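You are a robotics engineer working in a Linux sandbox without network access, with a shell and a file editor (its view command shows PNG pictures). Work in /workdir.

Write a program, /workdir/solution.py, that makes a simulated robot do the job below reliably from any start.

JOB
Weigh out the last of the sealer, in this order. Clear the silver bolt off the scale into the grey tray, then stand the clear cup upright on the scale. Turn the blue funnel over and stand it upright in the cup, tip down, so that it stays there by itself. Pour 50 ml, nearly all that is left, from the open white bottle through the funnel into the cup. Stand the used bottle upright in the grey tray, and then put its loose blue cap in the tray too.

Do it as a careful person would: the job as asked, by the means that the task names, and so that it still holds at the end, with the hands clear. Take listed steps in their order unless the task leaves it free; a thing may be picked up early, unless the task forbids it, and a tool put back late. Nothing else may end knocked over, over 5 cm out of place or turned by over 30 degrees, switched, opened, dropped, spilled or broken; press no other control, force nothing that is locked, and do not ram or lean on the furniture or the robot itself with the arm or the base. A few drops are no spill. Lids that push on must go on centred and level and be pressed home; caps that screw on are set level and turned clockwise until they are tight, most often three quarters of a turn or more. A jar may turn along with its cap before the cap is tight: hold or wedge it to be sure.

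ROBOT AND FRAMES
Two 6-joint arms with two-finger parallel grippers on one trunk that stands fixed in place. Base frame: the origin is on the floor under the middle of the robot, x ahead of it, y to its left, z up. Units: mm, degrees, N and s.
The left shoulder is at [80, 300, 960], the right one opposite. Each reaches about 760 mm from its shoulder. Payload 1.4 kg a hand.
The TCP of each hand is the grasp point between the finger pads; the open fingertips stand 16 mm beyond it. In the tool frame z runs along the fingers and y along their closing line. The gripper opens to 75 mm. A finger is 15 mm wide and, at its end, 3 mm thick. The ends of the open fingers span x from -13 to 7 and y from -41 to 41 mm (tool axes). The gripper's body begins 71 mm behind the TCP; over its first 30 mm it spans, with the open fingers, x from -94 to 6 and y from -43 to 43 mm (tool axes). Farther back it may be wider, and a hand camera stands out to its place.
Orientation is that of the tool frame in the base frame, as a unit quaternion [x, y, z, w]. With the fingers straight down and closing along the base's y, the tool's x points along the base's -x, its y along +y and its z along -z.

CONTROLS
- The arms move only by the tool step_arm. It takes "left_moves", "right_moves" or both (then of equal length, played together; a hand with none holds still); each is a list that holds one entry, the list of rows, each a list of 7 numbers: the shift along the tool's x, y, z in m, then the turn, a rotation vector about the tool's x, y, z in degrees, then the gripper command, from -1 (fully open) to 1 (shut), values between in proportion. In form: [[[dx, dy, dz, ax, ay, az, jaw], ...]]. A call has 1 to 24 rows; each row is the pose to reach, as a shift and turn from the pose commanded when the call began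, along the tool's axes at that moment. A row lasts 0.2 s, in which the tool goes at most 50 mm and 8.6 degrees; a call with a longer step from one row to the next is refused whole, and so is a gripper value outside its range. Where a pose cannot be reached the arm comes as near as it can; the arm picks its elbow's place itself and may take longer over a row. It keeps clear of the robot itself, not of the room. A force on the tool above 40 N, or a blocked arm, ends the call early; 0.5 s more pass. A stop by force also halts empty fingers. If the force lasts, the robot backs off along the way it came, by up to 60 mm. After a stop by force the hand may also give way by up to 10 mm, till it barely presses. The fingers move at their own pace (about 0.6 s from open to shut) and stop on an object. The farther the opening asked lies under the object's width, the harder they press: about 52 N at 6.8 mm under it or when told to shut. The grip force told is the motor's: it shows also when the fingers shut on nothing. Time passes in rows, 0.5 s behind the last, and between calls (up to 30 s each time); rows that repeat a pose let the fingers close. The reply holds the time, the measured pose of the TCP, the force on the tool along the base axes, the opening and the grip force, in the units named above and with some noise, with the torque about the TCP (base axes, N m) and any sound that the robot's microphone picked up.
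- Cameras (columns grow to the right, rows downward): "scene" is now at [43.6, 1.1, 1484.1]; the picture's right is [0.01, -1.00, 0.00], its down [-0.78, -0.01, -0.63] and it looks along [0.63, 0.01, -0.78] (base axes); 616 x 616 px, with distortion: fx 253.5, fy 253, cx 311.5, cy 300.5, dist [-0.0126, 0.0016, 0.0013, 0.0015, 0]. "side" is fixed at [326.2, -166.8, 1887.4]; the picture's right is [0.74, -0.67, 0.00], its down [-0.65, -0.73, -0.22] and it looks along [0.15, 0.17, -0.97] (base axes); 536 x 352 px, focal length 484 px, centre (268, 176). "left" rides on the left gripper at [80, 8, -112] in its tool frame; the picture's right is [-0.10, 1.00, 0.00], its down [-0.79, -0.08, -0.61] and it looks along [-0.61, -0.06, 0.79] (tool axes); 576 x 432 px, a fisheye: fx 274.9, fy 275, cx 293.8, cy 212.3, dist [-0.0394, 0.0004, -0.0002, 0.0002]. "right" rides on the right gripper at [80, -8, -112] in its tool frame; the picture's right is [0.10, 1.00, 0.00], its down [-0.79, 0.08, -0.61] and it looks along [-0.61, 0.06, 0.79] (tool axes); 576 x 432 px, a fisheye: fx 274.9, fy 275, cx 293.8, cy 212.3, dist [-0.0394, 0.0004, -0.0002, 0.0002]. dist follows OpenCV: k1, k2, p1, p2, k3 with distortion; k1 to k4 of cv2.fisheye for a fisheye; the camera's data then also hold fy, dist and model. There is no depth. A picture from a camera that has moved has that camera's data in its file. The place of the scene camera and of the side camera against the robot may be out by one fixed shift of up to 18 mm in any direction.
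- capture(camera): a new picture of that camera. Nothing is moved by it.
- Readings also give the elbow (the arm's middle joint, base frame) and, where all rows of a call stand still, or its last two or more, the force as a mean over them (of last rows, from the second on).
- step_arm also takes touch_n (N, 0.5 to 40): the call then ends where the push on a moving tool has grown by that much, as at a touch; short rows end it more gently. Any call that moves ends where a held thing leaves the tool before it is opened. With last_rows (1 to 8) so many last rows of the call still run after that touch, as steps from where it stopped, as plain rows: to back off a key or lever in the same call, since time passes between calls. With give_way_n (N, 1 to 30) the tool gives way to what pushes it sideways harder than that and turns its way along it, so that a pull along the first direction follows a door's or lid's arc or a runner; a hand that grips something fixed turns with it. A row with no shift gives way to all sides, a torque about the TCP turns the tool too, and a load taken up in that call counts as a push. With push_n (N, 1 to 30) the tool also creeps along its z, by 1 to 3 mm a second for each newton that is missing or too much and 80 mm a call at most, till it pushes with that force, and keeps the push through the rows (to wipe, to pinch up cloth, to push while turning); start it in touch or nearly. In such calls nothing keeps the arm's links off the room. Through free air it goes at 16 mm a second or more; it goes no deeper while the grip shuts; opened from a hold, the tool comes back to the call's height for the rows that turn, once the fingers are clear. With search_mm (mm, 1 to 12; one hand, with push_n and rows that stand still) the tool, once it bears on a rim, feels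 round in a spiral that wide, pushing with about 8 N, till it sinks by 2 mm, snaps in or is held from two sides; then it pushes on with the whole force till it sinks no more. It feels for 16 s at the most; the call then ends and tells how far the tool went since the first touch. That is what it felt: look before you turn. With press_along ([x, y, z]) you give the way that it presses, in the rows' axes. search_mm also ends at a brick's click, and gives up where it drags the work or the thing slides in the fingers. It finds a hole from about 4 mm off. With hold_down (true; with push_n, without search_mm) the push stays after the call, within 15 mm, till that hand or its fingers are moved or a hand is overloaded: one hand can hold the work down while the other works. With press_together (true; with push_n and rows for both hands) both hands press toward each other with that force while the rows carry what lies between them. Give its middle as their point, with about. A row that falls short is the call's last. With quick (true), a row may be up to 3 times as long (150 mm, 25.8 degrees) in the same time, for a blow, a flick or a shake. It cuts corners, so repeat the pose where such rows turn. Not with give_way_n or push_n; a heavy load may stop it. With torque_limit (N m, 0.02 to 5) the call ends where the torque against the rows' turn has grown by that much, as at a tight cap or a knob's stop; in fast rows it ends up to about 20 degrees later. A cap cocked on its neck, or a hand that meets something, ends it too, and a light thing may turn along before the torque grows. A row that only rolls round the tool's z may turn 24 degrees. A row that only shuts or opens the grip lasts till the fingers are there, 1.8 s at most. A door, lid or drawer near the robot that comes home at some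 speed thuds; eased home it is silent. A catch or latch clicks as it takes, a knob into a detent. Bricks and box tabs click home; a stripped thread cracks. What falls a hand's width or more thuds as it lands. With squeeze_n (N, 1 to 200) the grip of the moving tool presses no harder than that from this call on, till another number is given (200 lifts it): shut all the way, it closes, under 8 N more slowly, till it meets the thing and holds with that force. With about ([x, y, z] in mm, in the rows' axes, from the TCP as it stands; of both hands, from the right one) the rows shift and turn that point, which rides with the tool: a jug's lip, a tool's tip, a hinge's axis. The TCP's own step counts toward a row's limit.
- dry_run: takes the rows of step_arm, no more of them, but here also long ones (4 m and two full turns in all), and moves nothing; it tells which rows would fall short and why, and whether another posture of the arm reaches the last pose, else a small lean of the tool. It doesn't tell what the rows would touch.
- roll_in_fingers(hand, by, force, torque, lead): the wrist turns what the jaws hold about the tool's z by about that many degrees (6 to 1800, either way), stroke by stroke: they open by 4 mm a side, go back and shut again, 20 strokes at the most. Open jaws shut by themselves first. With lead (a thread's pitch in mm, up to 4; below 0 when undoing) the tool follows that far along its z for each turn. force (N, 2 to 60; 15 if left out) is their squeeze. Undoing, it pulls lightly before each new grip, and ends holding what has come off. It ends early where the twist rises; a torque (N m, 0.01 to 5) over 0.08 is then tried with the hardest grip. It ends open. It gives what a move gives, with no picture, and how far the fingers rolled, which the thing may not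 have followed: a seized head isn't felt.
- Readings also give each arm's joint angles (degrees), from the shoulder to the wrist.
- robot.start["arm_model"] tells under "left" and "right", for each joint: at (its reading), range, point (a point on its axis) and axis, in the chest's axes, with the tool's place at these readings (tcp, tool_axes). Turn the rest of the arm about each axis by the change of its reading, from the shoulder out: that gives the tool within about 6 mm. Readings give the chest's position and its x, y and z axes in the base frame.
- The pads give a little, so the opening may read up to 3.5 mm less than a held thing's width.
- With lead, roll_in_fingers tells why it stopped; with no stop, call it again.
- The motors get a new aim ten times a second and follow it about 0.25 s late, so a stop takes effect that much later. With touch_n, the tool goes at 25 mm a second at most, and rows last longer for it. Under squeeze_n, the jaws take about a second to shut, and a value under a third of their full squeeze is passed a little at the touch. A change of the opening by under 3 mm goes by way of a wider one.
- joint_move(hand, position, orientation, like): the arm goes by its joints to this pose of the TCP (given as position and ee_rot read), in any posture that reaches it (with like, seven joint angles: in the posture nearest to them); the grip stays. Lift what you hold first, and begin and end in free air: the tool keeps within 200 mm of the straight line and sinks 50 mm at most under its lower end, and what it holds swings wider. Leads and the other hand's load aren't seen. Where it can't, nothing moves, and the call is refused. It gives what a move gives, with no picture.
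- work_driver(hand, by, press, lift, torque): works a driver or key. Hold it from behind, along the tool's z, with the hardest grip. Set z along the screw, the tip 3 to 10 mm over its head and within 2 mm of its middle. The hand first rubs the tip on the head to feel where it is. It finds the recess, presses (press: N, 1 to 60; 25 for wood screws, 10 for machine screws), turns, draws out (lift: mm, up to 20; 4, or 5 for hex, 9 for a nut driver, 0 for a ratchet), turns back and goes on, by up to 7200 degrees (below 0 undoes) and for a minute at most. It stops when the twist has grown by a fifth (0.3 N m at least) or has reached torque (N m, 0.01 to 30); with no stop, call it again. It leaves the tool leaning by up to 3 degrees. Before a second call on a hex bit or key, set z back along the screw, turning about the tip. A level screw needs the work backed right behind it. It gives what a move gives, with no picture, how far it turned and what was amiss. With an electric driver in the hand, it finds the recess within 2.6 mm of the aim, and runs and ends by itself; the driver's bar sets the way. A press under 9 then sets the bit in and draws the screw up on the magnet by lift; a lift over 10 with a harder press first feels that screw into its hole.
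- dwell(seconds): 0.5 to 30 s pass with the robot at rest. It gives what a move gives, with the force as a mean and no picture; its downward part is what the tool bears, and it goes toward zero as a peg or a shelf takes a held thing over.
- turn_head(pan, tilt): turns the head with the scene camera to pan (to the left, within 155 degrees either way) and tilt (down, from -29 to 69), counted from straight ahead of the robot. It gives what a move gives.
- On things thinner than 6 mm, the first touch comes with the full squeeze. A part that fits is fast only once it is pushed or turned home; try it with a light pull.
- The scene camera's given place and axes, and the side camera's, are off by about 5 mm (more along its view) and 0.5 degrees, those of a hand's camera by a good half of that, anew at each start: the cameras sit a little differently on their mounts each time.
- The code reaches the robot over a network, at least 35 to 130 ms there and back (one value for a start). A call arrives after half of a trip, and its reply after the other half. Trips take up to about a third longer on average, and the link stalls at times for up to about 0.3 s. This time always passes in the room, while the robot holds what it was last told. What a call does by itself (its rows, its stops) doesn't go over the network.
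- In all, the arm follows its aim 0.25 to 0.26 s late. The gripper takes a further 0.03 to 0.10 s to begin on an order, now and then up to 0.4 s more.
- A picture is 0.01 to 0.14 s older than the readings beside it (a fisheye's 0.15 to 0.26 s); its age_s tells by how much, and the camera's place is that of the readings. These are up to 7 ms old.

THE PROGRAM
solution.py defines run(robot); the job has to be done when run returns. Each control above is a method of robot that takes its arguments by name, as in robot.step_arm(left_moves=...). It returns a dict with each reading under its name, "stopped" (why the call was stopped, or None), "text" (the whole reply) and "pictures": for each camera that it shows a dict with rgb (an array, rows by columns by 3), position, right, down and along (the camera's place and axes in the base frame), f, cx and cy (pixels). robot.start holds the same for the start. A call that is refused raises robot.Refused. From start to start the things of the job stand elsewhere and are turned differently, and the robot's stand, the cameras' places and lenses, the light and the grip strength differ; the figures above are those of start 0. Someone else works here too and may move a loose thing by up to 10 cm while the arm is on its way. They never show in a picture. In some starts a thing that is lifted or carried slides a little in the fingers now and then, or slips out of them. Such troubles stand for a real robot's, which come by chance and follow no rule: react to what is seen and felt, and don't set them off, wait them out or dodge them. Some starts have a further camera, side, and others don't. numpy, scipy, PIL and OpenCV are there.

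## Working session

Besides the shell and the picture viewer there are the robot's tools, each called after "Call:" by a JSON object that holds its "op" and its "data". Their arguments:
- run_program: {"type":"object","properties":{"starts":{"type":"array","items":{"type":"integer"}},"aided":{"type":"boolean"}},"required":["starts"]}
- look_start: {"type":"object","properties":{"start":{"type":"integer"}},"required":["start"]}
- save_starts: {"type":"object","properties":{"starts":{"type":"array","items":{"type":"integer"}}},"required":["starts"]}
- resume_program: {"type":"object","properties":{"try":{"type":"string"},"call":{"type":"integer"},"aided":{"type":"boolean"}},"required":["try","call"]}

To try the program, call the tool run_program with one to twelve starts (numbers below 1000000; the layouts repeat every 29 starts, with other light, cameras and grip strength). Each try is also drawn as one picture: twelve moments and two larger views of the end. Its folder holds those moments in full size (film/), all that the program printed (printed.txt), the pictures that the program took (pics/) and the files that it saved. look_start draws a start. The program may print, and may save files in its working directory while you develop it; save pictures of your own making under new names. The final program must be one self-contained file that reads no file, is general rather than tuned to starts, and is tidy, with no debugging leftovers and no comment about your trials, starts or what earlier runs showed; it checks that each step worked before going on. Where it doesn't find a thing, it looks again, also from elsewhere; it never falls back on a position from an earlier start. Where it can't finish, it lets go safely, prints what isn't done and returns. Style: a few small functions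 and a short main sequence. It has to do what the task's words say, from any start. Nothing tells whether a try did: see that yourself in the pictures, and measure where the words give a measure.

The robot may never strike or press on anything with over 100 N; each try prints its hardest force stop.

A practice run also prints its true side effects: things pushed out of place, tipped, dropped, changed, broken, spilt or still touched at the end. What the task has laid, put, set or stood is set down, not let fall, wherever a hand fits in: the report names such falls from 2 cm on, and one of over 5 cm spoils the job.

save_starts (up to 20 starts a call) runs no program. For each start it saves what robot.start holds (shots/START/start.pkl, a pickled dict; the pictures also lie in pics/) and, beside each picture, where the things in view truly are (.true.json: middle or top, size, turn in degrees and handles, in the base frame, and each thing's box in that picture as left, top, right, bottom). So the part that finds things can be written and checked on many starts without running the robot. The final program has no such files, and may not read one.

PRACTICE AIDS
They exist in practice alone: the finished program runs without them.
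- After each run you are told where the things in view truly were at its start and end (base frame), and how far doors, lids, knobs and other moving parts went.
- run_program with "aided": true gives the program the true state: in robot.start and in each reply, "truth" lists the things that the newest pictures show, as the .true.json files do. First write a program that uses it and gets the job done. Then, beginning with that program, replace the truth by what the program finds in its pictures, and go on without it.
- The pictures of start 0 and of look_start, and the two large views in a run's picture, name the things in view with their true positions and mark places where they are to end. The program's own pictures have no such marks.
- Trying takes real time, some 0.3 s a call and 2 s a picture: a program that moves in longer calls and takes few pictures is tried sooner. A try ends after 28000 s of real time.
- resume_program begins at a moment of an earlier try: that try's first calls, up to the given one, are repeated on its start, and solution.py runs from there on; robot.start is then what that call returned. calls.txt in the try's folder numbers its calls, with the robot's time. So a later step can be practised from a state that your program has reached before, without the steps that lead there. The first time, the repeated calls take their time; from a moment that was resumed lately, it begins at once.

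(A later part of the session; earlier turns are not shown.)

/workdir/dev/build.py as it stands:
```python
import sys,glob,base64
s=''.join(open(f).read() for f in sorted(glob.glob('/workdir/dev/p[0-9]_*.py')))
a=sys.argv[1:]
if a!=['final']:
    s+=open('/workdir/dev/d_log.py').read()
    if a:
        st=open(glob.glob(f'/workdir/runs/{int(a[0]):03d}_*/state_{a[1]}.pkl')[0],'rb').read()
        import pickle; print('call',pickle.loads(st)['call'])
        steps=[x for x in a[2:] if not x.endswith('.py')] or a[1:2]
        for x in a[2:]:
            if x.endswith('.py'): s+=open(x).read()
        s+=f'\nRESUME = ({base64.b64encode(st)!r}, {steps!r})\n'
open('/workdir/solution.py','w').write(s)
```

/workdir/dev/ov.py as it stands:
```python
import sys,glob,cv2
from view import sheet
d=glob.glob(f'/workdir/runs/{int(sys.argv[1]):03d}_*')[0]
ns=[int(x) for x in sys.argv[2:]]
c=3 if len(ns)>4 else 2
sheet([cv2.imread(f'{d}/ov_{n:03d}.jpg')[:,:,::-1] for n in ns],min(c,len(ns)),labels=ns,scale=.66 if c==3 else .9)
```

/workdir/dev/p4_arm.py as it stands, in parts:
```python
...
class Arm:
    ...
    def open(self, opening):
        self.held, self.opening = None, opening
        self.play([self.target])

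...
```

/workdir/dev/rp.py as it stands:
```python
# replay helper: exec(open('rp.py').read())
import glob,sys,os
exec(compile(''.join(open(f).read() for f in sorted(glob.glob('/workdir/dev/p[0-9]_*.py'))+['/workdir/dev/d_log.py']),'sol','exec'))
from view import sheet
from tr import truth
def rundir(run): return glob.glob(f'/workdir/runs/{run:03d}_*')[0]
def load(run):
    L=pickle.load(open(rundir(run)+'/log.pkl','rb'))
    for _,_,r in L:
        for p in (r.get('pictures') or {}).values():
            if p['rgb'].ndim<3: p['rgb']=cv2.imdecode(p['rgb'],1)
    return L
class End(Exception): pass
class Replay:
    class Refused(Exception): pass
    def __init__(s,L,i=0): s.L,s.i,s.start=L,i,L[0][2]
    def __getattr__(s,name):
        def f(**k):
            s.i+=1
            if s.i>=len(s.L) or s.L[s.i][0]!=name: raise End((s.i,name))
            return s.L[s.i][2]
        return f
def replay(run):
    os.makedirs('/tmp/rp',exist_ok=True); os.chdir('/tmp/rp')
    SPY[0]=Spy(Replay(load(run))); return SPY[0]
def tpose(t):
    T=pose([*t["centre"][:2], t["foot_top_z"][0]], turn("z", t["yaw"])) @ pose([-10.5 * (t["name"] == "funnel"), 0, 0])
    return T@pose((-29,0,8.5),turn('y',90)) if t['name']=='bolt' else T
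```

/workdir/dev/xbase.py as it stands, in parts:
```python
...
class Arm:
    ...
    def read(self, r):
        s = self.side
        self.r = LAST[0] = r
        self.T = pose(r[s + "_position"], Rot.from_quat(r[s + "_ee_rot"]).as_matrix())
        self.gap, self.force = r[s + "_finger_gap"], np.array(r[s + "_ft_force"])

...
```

Call:
{"op": "run_program", "data": {"starts": [1,2,7], "aided": true}}

```text
start 1: the program ran to its end; ended at 1282 s after 835 calls; force stops 0; side effects: resin tipped; spilled 8 ml or g; scrap tray was pushed out of place; resin is still touched; something was spilt; picture: runs/009_start1/film.png
truly, at the start (base frame, mm): bolt middle [523.0, 47.0, 827.0], turned -81.0 degrees; scrap tray middle [589.0, -175.0, 822.0], turned -94.0 degrees; mixing cup middle [410.0, 180.0, 835.0], turned -90.0 degrees; kitchen scale pan top [588.0, 50.0, 818.0], turned -90.0 degrees; funnel middle [550.0, 240.0, 862.0], turned -90.0 degrees; laminate sealer bottle middle [367.0, -230.0, 884.0], turned -23.0 degrees; lid middle [410.0, -30.0, 808.0], turned -90.0 degrees; toggle clamp lever middle [729.0, -297.0, 917.0], turned to -0.0 degrees (shut 0.0, open 62.0); kitchen scale tare button middle [484.0, -5.0, 819.0], slid to -0.0 (shut 0.0, open 2.0); kitchen scale middle [570.0, 50.0, 809.0], turned -90.0 degrees; burr stand middle [650.0, 480.0, 815.0], turned -90.0 degrees; slim router burr middle [650.0, 495.0, 833.0], turned -90.0 degrees; medium router burr middle [650.0, 525.0, 833.0], turned -90.0 degrees; toggle clamp arm middle [868.0, -297.0, 916.0], turned to 0.0 degrees (shut -1.0, open 100.0); carbon offcut middle [815.0, -479.0, 911.0], turned -90.0 degrees; black router burr middle [790.0, -19.0, 850.0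], turned 0.0 degrees
truly, at the end (base frame, mm): bolt middle [618.0, -165.0, 813.0], turned -121.0 degrees; scrap tray middle [635.0, -149.0, 822.0], turned -91.0 degrees; mixing cup middle [574.0, 41.0, 853.0], turned -101.0 degrees; kitchen scale pan top [588.0, 50.0, 818.0], turned -90.0 degrees; funnel middle [566.0, 52.0, 882.0], turned 125.0 degrees; laminate sealer bottle middle [524.0, -48.0, 1061.0], turned -87.0 degrees; lid middle [410.0, -30.0, 808.0], turned -90.0 degrees; kitchen scale tare button middle [484.0, -5.0, 819.0], slid to -0.0 (shut 0.0, open 2.0); kitchen scale middle [570.0, 50.0, 809.0], turned -90.0 degrees; black router burr middle [790.0, -19.0, 850.0], turned 0.0 degrees; collet nut middle [790.0, 8.0, 850.0], turned 0.0 degrees; toggle clamp lever middle [729.0, -297.0, 917.0], turned to -0.0 degrees (shut 0.0, open 62.0); thick router burr middle [650.0, 465.0, 833.0], turned -90.0 degrees; slim router burr middle [650.0, 495.0, 833.0], turned -90.0 degrees; spindle tool middle [790.0, 141.0, 867.0], turned 0.0 degrees; burr stand middle [650.0, 480.0, 815.0], turned -90.0 degrees
truly, parts that move: toggle clamp lever turns from 0 (shut) to 62 (open) degrees: -0 at the start, -0 to -0 on the way, -0 at the end; kitchen scale tare button slides from 0 (shut) to 2 (open) mm: -0 at the start, -0 to -0 on the way, -0 at the end; toggle clamp arm turns from -1 (shut) to 100 (open) degrees: 0 at the start, 0 to 0 on the way, 0 at the end
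 18 -45) t78/44; cup 0.21/0.2 (5 5 0)
[796] search scale 0.34 [555.   53.4 800. ]
[796] search tray 0.39 [ 639.3 -144.1  800. ]
[796] search funnel 0.13 [609.  -55.2 802.5]
[796] search funnel 0.15 [706.4  72.4 800. ]
[796] search cap 0.35 [569.5 -75.3 800. ]
[796] search cup 0.35 [726.5 -29.1 802.5]
[796] search bolt 0.6 [ 606.4 -249.4  808.5]
[796] Trouble: not found: funnel
[806] look l err [-3.1  7.5 -7.7] [ 2.2  5.4 -0.3] gap 75.1 sca 0.15/1.0 (3 7 -0); tra 0.11/0.4 (2 9 0); fun 0.04/0.8 (12 -6 -1) t165/163; cap 0.00/1.0 (4 3 0); cup 0.32/0.7 (5 5 0)
[808] look r err [14.4 -0.9  1.3] [ 0.2  1.3 -5.4] gap 62.9 fun 0.05/0.6 (12 -6 -1) t165/163; bot 0.20/0.5 (12 17 -45) t79/45; cup 0.18/0.1 (5 5 0)
[808] search scale 0.38 [603.2 -40.8 800. ]
[808] search funnel 0.2 [588.4  -4.  818. ]
[808] search funnel 0.11 [705.3  75.1 800. ]
[808] search cap 0.29 [549.3 -20.7 818. ]
[808] search cup 0.28 [580.   47.1 818. ]
[812] look l err [-5.5  4.8 -8.7] [ 1.4  5.9 -1.3] gap 75.1 sca 0.13/0.9 (3 7 -0); tra 0.07/0.6 (2 9 0); fun 0.05/1.0 (12 -6 -1) t165/163; bot 0.39/0.1 (-1 11 -39) t74/45; cap 0.00/1.0 (4 3 0); cup 0.37/0.6 (5 5 0)
[814] look r err [14.5 -1.   1. ] [ 0.2  1.4 -5.4] gap 62.9 fun 0.05/0.6 (12 -6 -1) t165/163; bot 0.19/0.4 (-11 15 -38) t76/45; cup 0.10/0.1 (5 5 0)
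[814] search scale 0.34 [572.5  52.2 800. ]
[814] search tray 0.33 [ 639.8 -143.9  800. ]
[814] search funnel 0.12 [684.3  72.1 818. ]
[814] search funnel 0.12 [705.2  76.4 800. ]
[814] search cap 0.27 [379.4  12.9 800. ]
[814] search cup 0.33 [503.2 -98.1 800. ]
[818] look l err [ 2.3  9.  -6.9] [4.8 1.9 0.2] gap 75.1 sca 0.21/1.0 (3 7 -0); tra 0.21/0.6 (2 9 0); fun 0.03/1.0 (12 -6 -1) t165/163; bot 0.33/0.4 (-9 16 -57) t85/45; cap 0.00/0.9 (4 3 0); cup 0.31/0.8 (5 5 0)
[820] look r err [14.5 -1.   0.7] [ 0.2  1.5 -5.4] gap 62.9 fun 0.03/0.4 (12 -6 -1) t165/163; bot 0.13/0.6 (-9 16 -56) t84/45; cup 0.14/0.1 (5 5 0)
[820] search scale 0.39 [574.4  54.  800. ]
[820] search funnel 0.22 [572.3  14.4 818. ]
[820] search funnel 0.13 [703.8  73.8 800. ]
[820] search cap 0.33 [529.4  12.8 818. ]
[820] search cup 0.3 [554.9  78.6 818. ]
[820] Trouble: not found: funnel
[825] Trouble: no room or no reach to put the bottle down
[830] Trouble: no room or no reach to put the bottle down
[835] Not done: clear the bolt into the tray
[835] Not done: stand the funnel in the cup
[835] Not done: pour 50 ml
[835] Not done: stand the bottle in the tray
[835] Not done: put the cap in the tray
[835] end cpu 422

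start 2: the program ran to its end; ended at 304 s after 210 calls; force stops 1, the hardest at 40 N; side effects: none; picture: runs/009_start2/film.png
truly, at the start (base frame, mm): bolt middle [606.0, 85.0, 827.0], turned 62.0 degrees; scrap tray middle [662.0, -266.0, 822.0], turned -71.0 degrees; mixing cup middle [460.0, 180.0, 835.0], turned -90.0 degrees; kitchen scale pan top [638.0, 50.0, 818.0], turned -90.0 degrees; funnel middle [600.0, 240.0, 862.0], turned -90.0 degrees; laminate sealer bottle middle [418.0, -211.0, 884.0], turned -84.0 degrees; lid middle [460.0, -30.0, 808.0], turned -90.0 degrees; kitchen scale tare button middle [534.0, -5.0, 819.0], slid to -0.0 (shut 0.0, open 2.0); kitchen scale middle [620.0, 50.0, 809.0], turned -90.0 degrees; thick router burr middle [700.0, 465.0, 833.0], turned -90.0 degrees; burr stand middle [700.0, 480.0, 815.0], turned -90.0 degrees; slim router burr middle [700.0, 495.0, 833.0], turned -90.0 degrees; toggle clamp lever middle [779.0, -297.0, 917.0], turned to -0.0 degrees (shut 0.0, open 62.0); medium router burr middle [700.0, 525.0, 833.0], turned -90.0 degrees
truly, at the end (base frame, mm): bolt middle [606.0, 85.0, 827.0], turned 62.0 degrees; scrap tray middle [662.0, -266.0, 822.0], turned -71.0 degrees; mixing cup middle [460.0, 180.0, 835.0], turned -90.0 degrees; kitchen scale pan top [638.0, 50.0, 818.0], turned -90.0 degrees; funnel middle [600.0, 240.0, 862.0], turned -90.0 degrees; laminate sealer bottle middle [418.0, -211.0, 884.0], turned -84.0 degrees; lid middle [460.0, -30.0, 808.0], turned -90.0 degrees
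truly, parts that move: kitchen scale tare button slides from 0 (shut) to 2 (open) mm: -0 at the start, -0 to -0 on the way, -0 at the end; toggle clamp lever turns from 0 (shut) to 62 (open) degrees: -0 at the start, -0 to -0 on the way, -0 at the end
 -0.8  4.2] gap 75.1 sca 0.77/0.9; tra 0.69/1.0 (6 4 1); fun 0.69/1.0 (0 18 1); bot 0.50/1.0 (3 4 0); cap 0.85/1.0 (2 5 0); cup 0.95/1.0 (-1 7 -0)
[160] == clear_bolt cpu 118
[160] Trouble: no room or no reach for the left hand to move the bolt
[169] look l err [  3.7  12.1 -20.7] [ 5.4  4.5 -3.3] gap 75.1 sca 0.15/1.0; tra 0.14/0.6 (6 4 1); fun 0.02/1.0 (-0 18 1); bot 0.22/1.0 (3 4 0); cap 0.00/1.0 (2 5 0); cup 0.07/1.0 (-1 7 -0); bol 0.47/1.0 (168 164 -19)
[171] look r err [1.2 2.7 0.8] [-1.2 -0.9  4.2] gap 75.1 sca 0.77/0.9; tra 0.70/1.0 (7 4 1); fun 0.68/1.0 (0 18 1); bot 0.50/1.0 (3 4 0); cap 0.85/1.0 (2 5 0); cup 0.95/1.0 (-1 7 -0)
[171] == clear_bolt cpu 121
[171] Trouble: no room or no reach for the left hand to move the bolt
[180] look l err [  3.7  12.1 -20.3] [ 5.4  4.4 -3.3] gap 75.1 sca 0.14/1.0; tra 0.12/0.6 (7 4 1); fun 0.02/1.0 (0 18 1); bot 0.22/1.0 (3 4 0); cap 0.00/1.0 (2 5 0); cup 0.07/1.0 (-1 7 -0); bol 0.52/1.0 (168 164 -19)
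[182] look r err [1.1 2.6 0.9] [-1.3 -0.9  4.2] gap 75.1 sca 0.76/0.9; tra 0.69/1.0 (7 4 1); fun 0.69/1.0 (0 18 1); bot 0.49/1.0 (3 4 0); cap 0.86/1.0 (2 5 0); cup 0.95/1.0 (-1 7 -0)
[182] == clear_bolt cpu 124
[182] Trouble: no room or no reach for the left hand to move the bolt
[191] look l err [  3.5  12.1 -20.3] [ 5.5  4.4 -3.3] gap 75.1 sca 0.14/1.0; tra 0.12/0.6 (7 4 1); fun 0.02/1.0 (0 18 1); bot 0.22/1.0 (3 4 0); cap 0.00/1.0 (2 5 0); cup 0.07/1.0 (-1 7 -0); bol 0.52/1.0 (168 164 -19)
[193] look r err [1.  2.7 1. ] [-1.3 -0.9  4.2] gap 75.1 sca 0.76/0.9; tra 0.70/1.0 (7 4 1); fun 0.68/1.0 (0 18 1); bot 0.50/1.0 (3 4 0); cap 0.85/1.0 (2 5 0); cup 0.95/1.0 (-1 6 -0)
[193] == clear_bolt cpu 127
[193] Trouble: no room or no reach for the left hand to move the bolt
[202] look l err [  3.4  12.2 -20.2] [ 5.5  4.4 -3.3] gap 75.1 sca 0.14/1.0; tra 0.12/0.6 (7 4 1); fun 0.02/1.0 (0 18 1); bot 0.22/1.0 (3 4 0); cap 0.00/1.0 (2 5 0); cup 0.07/1.0 (-1 7 -0); bol 0.53/1.0 (168 164 -19)
[204] look r err [0.9 2.7 1. ] [-1.3 -0.9  4.2] gap 75.1 sca 0.76/0.9; tra 0.70/1.0 (7 4 1); fun 0.68/1.0 (0 18 1); bot 0.50/1.0 (3 5 0); cap 0.86/1.0 (2 5 0); cup 0.95/1.0 (-1 6 -0)
[204] == clear_bolt cpu 131
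[204] Trouble: no room or no reach for the left hand to move the bolt
[210] Not done: clear the bolt into the tray
[210] Not done: stand the cup on the scale
[210] Not done: stand the funnel in the cup
[210] Not done: pour 50 ml
[210] Not done: stand the bottle in the tray
[210] Not done: put the cap in the tray
[210] end cpu 135

start 7: the program ran to its end; ended at 593 s after 443 calls; force stops 0; side effects: scrap tray was pushed out of place; picture: runs/009_start7/film.png
truly, at the start (base frame, mm): bolt middle [576.0, 133.0, 827.0], turned -15.0 degrees; scrap tray middle [643.0, -197.0, 822.0], turned 90.0 degrees; mixing cup middle [410.0, 230.0, 835.0], turned -90.0 degrees; kitchen scale pan top [588.0, 100.0, 818.0], turned -90.0 degrees; funnel middle [550.0, 290.0, 862.0], turned -90.0 degrees; laminate sealer bottle middle [502.0, -66.0, 884.0], turned -98.0 degrees; lid middle [410.0, 20.0, 808.0], turned -90.0 degrees; kitchen scale tare button middle [484.0, 45.0, 819.0], slid to -0.0 (shut 0.0, open 2.0); toggle clamp lever middle [729.0, -247.0, 917.0], turned to -0.0 degrees (shut 0.0, open 62.0); kitchen scale middle [570.0, 100.0, 809.0], turned -90.0 degrees; thick router burr middle [650.0, 515.0, 833.0], turned -90.0 degrees; burr stand middle [650.0, 530.0, 815.0], turned -90.0 degrees; slim router burr middle [650.0, 545.0, 833.0], turned -90.0 degrees; medium router burr middle [650.0, 575.0, 833.0], turned -90.0 degrees; carbon offcut middle [815.0, -429.0, 911.0], turned -90.0 degrees
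truly, at the end (base frame, mm): bolt middle [512.0, 60.0, 827.0], turned -77.0 degrees; scrap tray middle [637.0, -276.0, 822.0], turned 105.0 degrees; mixing cup middle [573.0, 98.0, 853.0], turned -105.0 degrees; kitchen scale pan top [586.0, 107.0, 818.0], turned -93.0 degrees; funnel middle [565.0, 108.0, 883.0], turned 113.0 degrees; laminate sealer bottle middle [377.0, 117.0, 884.0], turned -73.0 degrees; lid middle [410.0, 20.0, 808.0], turned -90.0 degrees; kitchen scale tare button middle [479.0, 57.0, 819.0], slid to -0.0 (shut 0.0, open 2.0); kitchen scale middle [568.0, 108.0, 809.0], turned -93.0 degrees; toggle clamp lever middle [729.0, -247.0, 917.0], turned to -0.0 degrees (shut 0.0, open 62.0); thick router burr middle [650.0, 515.0, 833.0], turned -90.0 degrees
truly, parts that move: kitchen scale tare button slides from 0 (shut) to 2 (open) mm: -0 at the start, -0 to -0 on the way, -0 at the end; toggle clamp lever turns from 0 (shut) to 62 (open) degrees: -0 at the start, -0 to -0 on the way, -0 at the end; toggle clamp arm turns from -1 (shut) to 100 (open) degrees: 0 at the start, 0 to 0 on the way, 0 at the end
-6 13 1); bot 0.69/0.4 (-2 0 2) t107/109; bol 0.30/0.6 (149 -162 -18)
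[342] read 107 0.794 127 0.782 0.81875
[345] look l err [ 5.7 -2.3 -8. ] [ 0.8  2.3 -0.6] gap 44.7 sca 0.68/0.8 (1 -2 -0); fun 0.30/0.4 (5 -11 1) t166/166; cap 0.73/1.0 (1 -1 0); cup 0.18/0.5 (1 -2 0)
[345] read 127 0.777 117 0.775 1.0
[348] look l err [ 8.1  0.7 -7. ] [ 0.9  2.  -0.5] gap 44.7 sca 0.59/0.6 (0 -2 -0); fun 0.09/0.2 (5 -11 1) t166/166; cap 0.69/1.0 (2 -1 0); cup 0.32/0.5 (1 -2 0)
[348] read 127 0.662 107 0.651 0.7817401960784314
[351] look l err [ 8.   2.1 -4.7] [ 1.1  2.2 -0.7] gap 44.7 sca 0.51/0.9 (-0 -2 -0); tra 0.32/0.6 (-6 13 1); fun 0.40/0.2 (5 -11 1) t166/166; cap 0.74/1.0 (2 -2 0); cup 0.75/0.4 (1 -2 0)
[351] read 108 0.646 106 0.632 1.0
[352] Trouble: the scale's display is not legible
[361] == clear_bolt cpu 106
[364] look r err [ 2.5 -1.8 -6.9] [0.3 0.7 1.9] gap 64.5 sca 0.86/0.3 (-0 -2 -0); tra 0.25/0.3 (-6 13 1); fun 0.51/0.3 (6 -11 1) t166/166; bot 0.57/0.4 (-0 -2 -2) t18/22; cup 0.82/0.4 (0 -2 0)
[367] look r err [ 4.4 -2.8 -5.6] [0.1 0.5 1.4] gap 64.5 sca 0.92/0.3 (-0 -2 -0); tra 0.32/0.4 (-8 27 1); bot 0.69/0.3 (-0 1 -1) t15/20; cup 0.40/0.3 (0 -2 0)
[374] look r err [ 5.  -1.1 -2.7] [-0.3 -0.3  2. ] gap 64.5 sca 0.90/0.2 (-0 -2 -0); tra 0.26/0.3 (-8 27 1); bot 0.62/0.4 (1 -1 -0) t8/13; bol 0.23/0.2 (149 -163 -18)
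[381] Trouble: the right hand missed the bolt
[388] == clear_bolt cpu 108
[388] Trouble: no room or no reach for the left hand to move the bolt
[395] == clear_bolt cpu 110
[395] Trouble: no room or no reach for the left hand to move the bolt
[402] == clear_bolt cpu 111
[402] Trouble: no room or no reach for the left hand to move the bolt
[409] == clear_bolt cpu 112
[409] Trouble: no room or no reach for the left hand to move the bolt
[416] == clear_bolt cpu 113
[416] Trouble: no room or no reach for the left hand to move the bolt
[423] == clear_bolt cpu 114
[423] Trouble: no room or no reach for the left hand to move the bolt
[433] look r err [ 3.9 -3.5 -4.8] [-1.  -0.3  0.7] gap 64.5 sca 0.62/0.9 (-1 -2 -0); fun 0.47/0.9 (6 -11 1) t166/166; bot 0.58/0.4 (2 -4 2) t1/6; cup 0.27/0.8 (0 -2 0)
[442] look r err [ 3.1 -2.1 -5.3] [-1.1 -0.6  0.5] gap 74.9 sca 0.71/0.9 (-0 -2 -0); fun 0.50/0.8 (6 -11 1) t166/166; bot 0.50/1.0 (3 1 -0); cap 0.58/0.3 (2 -1 0); cup 0.32/0.8 (0 -1 0)
[443] Not done: clear the bolt into the tray
[443] Not done: pour 50 ml
[443] Not done: stand the bottle in the tray
[443] Not done: put the cap in the tray
[443] end cpu 118
```

```bash
cat /workdir/dev/o1 | grep -c .; grep -E "TROUBLE" /workdir/dev/o1
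```

```text
58
31 wake 9/9 1s bolt p42 w36 r23>10 s22>33 [ 39. -13.] bottle p26 w75 r31>12 s32>68 [-39. -26.] RELAY right TROUBLE cap 8s
46 3s RELAY TROUBLE bolt 3s
47 wake 23/23 wake 20/20 4s RELAY TROUBLE bolt 4s
51 3s RELAY left bolt p48 w36 r23>11 s50>24 [ 0. 13.] bottle p26 w75 r31>12 s26>58 [ 39. -26.] RELAY right TROUBLE cap 13s
55 wake 14/14 2s RELAY left bolt p60 w75 r23>17 s28>51 [52.  0.] RELAY right TROUBLE bottle 7s
```

```bash
cd /workdir/runs; for d in 009_*; do echo $d; ls -lt --time-style=full-iso $d | awk '{print $7,$9}' | sed -n '2p;$p'; done; cut -c1-260 009_start2/printed.txt | head -40
```

```text
009_start1
04:09:37.987840996 film
00:00:00.000000000 film.png
009_start2
03:37:15.531928229 film
00:00:00.000000000 film.png
009_start7
03:46:48.039902518 film
00:00:00.000000000 film.png
[4] search scale 0.7 [607.8  50.5 800. ]
[4] search tray 0.65 [ 649.8 -256.   800. ]
[4] search funnel 0.7 [584.7 242.2 800. ]
[4] search bottle 0.57 [ 411.4 -206.4  800. ]
[4] search cap 0.83 [451.5 -31.  800. ]
[4] search cup 0.88 [447.7 172.9 800. ]
[8] search bolt 0.57 [592.4  66.3 826.5]
[9] == clear_bolt cpu 13
[12] look l err [ -2.3   5.5 -14.2] [ 3.2  6.9 -0.9] gap 75.1 sca 0.38/0.9 (1 7 -0); tra 0.54/1.0 (6 4 0); fun 0.14/0.8 (1 17 1); cap 0.05/0.8 (2 5 0); bol 0.34/1.0 (-3 7 -1)
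[15] look l err [ -4.3   7.4 -14. ] [ 3.5  6.8 -0.7] gap 75.1 sca 0.31/0.9 (0 7 -0); tra 0.51/0.7 (6 4 0); fun 0.36/0.6 (1 16 1); cap 0.10/0.6 (1 5 0); bol 0.36/1.0 (-4 8 -1)
[20] search bolt 0.51 [509.4  48.8 808.5]
[20] look l err [ -3.7   9.2 -14.7] [ 4.2  6.9 -0.1] gap 75.1 sca 0.34/0.8 (0 7 -0); tra 0.46/0.8 (6 4 0); fun 0.40/0.4 (1 16 1); bol 0.56/0.6 (-96 -65 -19)
[23] look l err [-7.   4.9 -8.6] [ 3.6  6.8 -1.5] gap 75.1 sca 0.27/1.0 (0 7 -0); tra 0.14/1.0 (6 4 0); fun 0.38/1.0 (1 16 1); bot 0.03/0.2 (3 5 0); cap 0.00/1.0 (1 5 0); cup 0.32/0.6 (-1 6 -0); bol 0.41/1.0 (-96 -65 -19)
[27] search bolt 0.42 [365.6  47.2 808.5]
[27] look l err [-7.2  6.4 -8.2] [ 4.1  6.9 -1.9] gap 75.1 sca 0.31/0.9 (0 7 -0); tra 0.18/0.9 (6 4 0); fun 0.38/1.0 (1 16 1); cap 0.00/1.0 (1 5 0); cup 0.44/0.6 (-2 6 -0); bol 0.10/0.3 (-212 -39 -19)
[31] search bolt 0.48 [507.8  25.  808.5]
[31] look l err [-7.  13.2 -4.6] [ 4.7  7.  -1.5] gap 36.0 sca 0.43/0.5 (0 7 -0); tra 0.52/1.0 (6 4 0); fun 0.42/1.0 (1 16 1); bot 0.10/1.0 (3 5 -0); cap 0.01/1.0 (1 5 0); cup 0.38/1.0 (-1 6 -0); bol 0.56/1.0 (-97 -89 -18)
[35] search bolt 0.56 [510.9 140.2 808.5]
[35] look l err [ 5.6 10.9 -7.8] [ 7.3 -0.6 -4. ] gap 36.0 sca 0.18/0.6 (0 7 -0); tra 0.45/0.7 (6 4 0); bot 0.37/0.3 (3 5 -0); cap 0.01/1.0 (1 5 0)
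[35] Trouble: the bolt keeps moving
[39] STOP clock: 84.2
left_position: [545.8, 8.2, 922.9]
left_ee_rot: [0.649, 0.683, -0.22, 0.251]
left_ft_force: [-14.7, 5.7, -4.9]
left_ft_torque: [-0.04, 0.08, -0.01]
left_finger_gap: 60.9
left_gripper_force: 0.0
left_joint angles: [24.9, 63.6, 0.0, 23.7, 70.4, 57.1, -55.4]
left_elbow: [293.0, 192.0, 1077.
[44] == clear_bolt cpu 45
[48] search bolt 0.57 [543.7 145.6 808.5]
[48] look r err [ 5.1  2.7 -5. ] [-1.8 -2.   3.3] gap 36.0 sca 0.81/0.5 (0 6 -0); fun 0.72/0.8 (0 17 1); cup 0.74/0.9 (-1 6 0); bol 0.64/0.4 (-33 61 -19)
[48] Trouble: no room or no reach for the right hand to move the bolt
[57] == clear_bolt cpu 55
[61] search bolt 0.55 [588.7  62.  826.5]
[61] look l err [-4.6 15.8 -8.1] [ 0.7  7.7 -2.6] gap 36.0 sca 0.29/0.9 (1 6 -0); tra 0.40/0.7 (6 4 0); fun 0.59/1.0 (-1 16 1); cap 0.00/0.3 (1 5 0); cup 0.89/0.3 (0 6 0); bol 0.51/1.0 (-6 5 -1)
[64] look l err [ -2.2  18.5 -15.6] [ 3.   6.8 -1.6] gap 75.1 sca 0.69/1.0 (1 6 -0); tra 0.68/1.0 (6 3 0); fun 0.63/0.7 (-1 17 1); bot 0.74/0.1 (3 5 0); cap 0.35/1.0 (1 5 0); bol 0.38/1.0 (-7 8 -1)
[68] search bolt 0.45 [505.6 139.5 808.5]
[68] look l err [ -2.3  19.2 -17.3] [ 3.1  5.9 -1.8] gap 75.1 sca 0.71/0.9 (1 6 -0); tra 0.88/0.7 (6 3 1); fun 0.68/0.5 (-1 17 1); cap 0.82/0.6 (1 5 0); bol 0.64/0.4 (-100 26 -19)
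[72] search bolt 0.53 [612.8  69.1 826.5]
```

View /workdir/runs/009_start2/film.png

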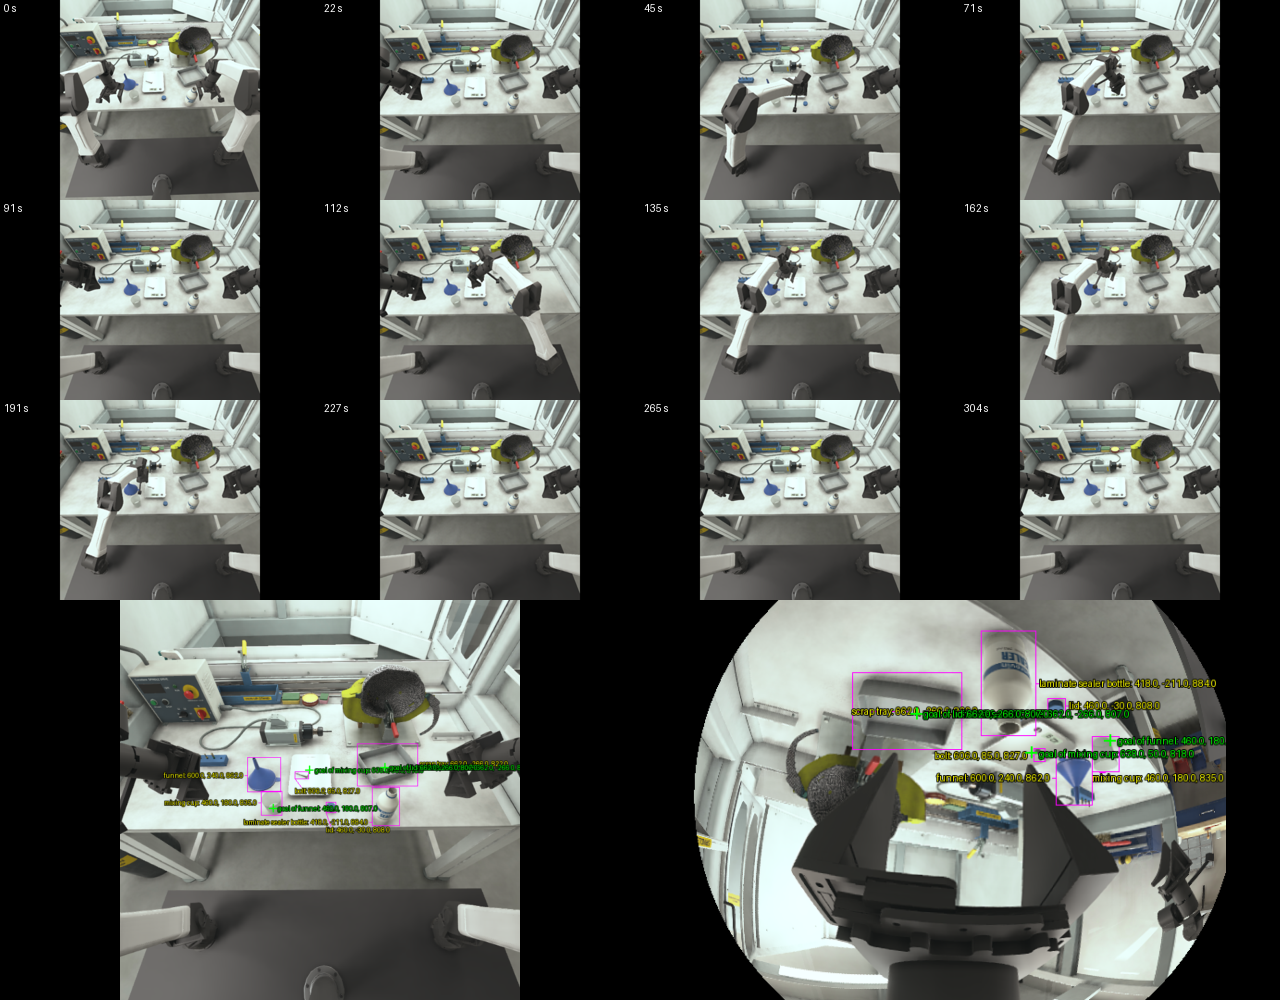

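```bash
cd /workdir/dev; cat r1.py view.py; python3 - <<'E'
s=open('ov.py').read().replace("d=glob.glob(f'/workdir/runs/{int(sys.argv[1]):03d}_*')[0]","r,_,st=sys.argv[1].partition('.')\nd=glob.glob(f'/workdir/runs/{int(r):03d}_start{st or \"*\"}')[0]")
open('ov.py','w').write(s)
s=open('rp.py').read().replace("def rundir(run): return glob.glob(f'/workdir/runs/{run:03d}_*')[0]","def rundir(run):\n    r,_,st=str(run).partition('.'); return glob.glob(f'/workdir/runs/{int(r):03d}_start{st or \"*\"}')[0]")
open('rp.py','w').write(s)
s=open('build.py').read().replace("st=open(glob.glob(f'/workdir/runs/{int(a[0]):03d}_*/state_{a[1]}.pkl')[0],'rb').read()","r,_,n=a[0].partition('.')\n        st=open(glob.glob(f'/workdir/runs/{int(r):03d}_start{n or \"*\"}/state_{a[1]}.pkl')[0],'rb').read()")
open('build.py','w').write(s)
E
python3 ov.py 9.2 12 15 20 64 68 171
```

```text
exec(open('rp.py').read())
VS=[]; _i=View.__init__
def init(s,p): _i(s,p); VS.append(s)
View.__init__=init
b=Bench(replay(int(sys.argv[1])))
try: b.wake()
except Trouble as e: print(e)
tt=truth(int(rundir(int(sys.argv[1])).split('start')[1])%29)
for t in known(): print(t.name, (t.T-tpose(tt[NAMES[t]]))[:3,3], [np.round(support(v,t,known()),2).tolist() for v in VS[2:]])
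for a in b.arms: print(between(a.reading,a.T))
if bolt.T is None: bolt.T=moved(tpose(tt['bolt']),(scale.T-tpose(tt['kitchen scale']))[:3,3])
sheet([overlay(v,1.5) for v in VS[3:5]]+[overlay(VS[2],3)[500:1150,450:1314]],2)
import pickle,cv2,numpy as np
def load(run): 
    import glob
    return pickle.load(open(glob.glob(f'/workdir/runs/{run:03d}_*/log.pkl')[0],'rb'))
def sheet(ims,cols,name='a.png',labels=None,scale=1):
    h=max(i.shape[0] for i in ims);w=max(i.shape[1] for i in ims)
    rows=-(-len(ims)//cols); S=np.zeros((rows*h,cols*w,3),np.uint8)
    for k,i in enumerate(ims):
        if i.ndim==2: i=np.dstack([i]*3)
        i=np.ascontiguousarray(i).copy()
        if labels: cv2.putText(i,str(labels[k]),(4,16),0,0.55,(255,255,0),2)
        S[k//cols*h:k//cols*h+i.shape[0],k%cols*w:k%cols*w+i.shape[1]]=i
    if scale!=1: S=cv2.resize(S,None,fx=scale,fy=scale,interpolation=cv2.INTER_AREA if scale<1 else cv2.INTER_CUBIC)
    cv2.imwrite('/workdir/dev/'+name,S[:,:,::-1])
```

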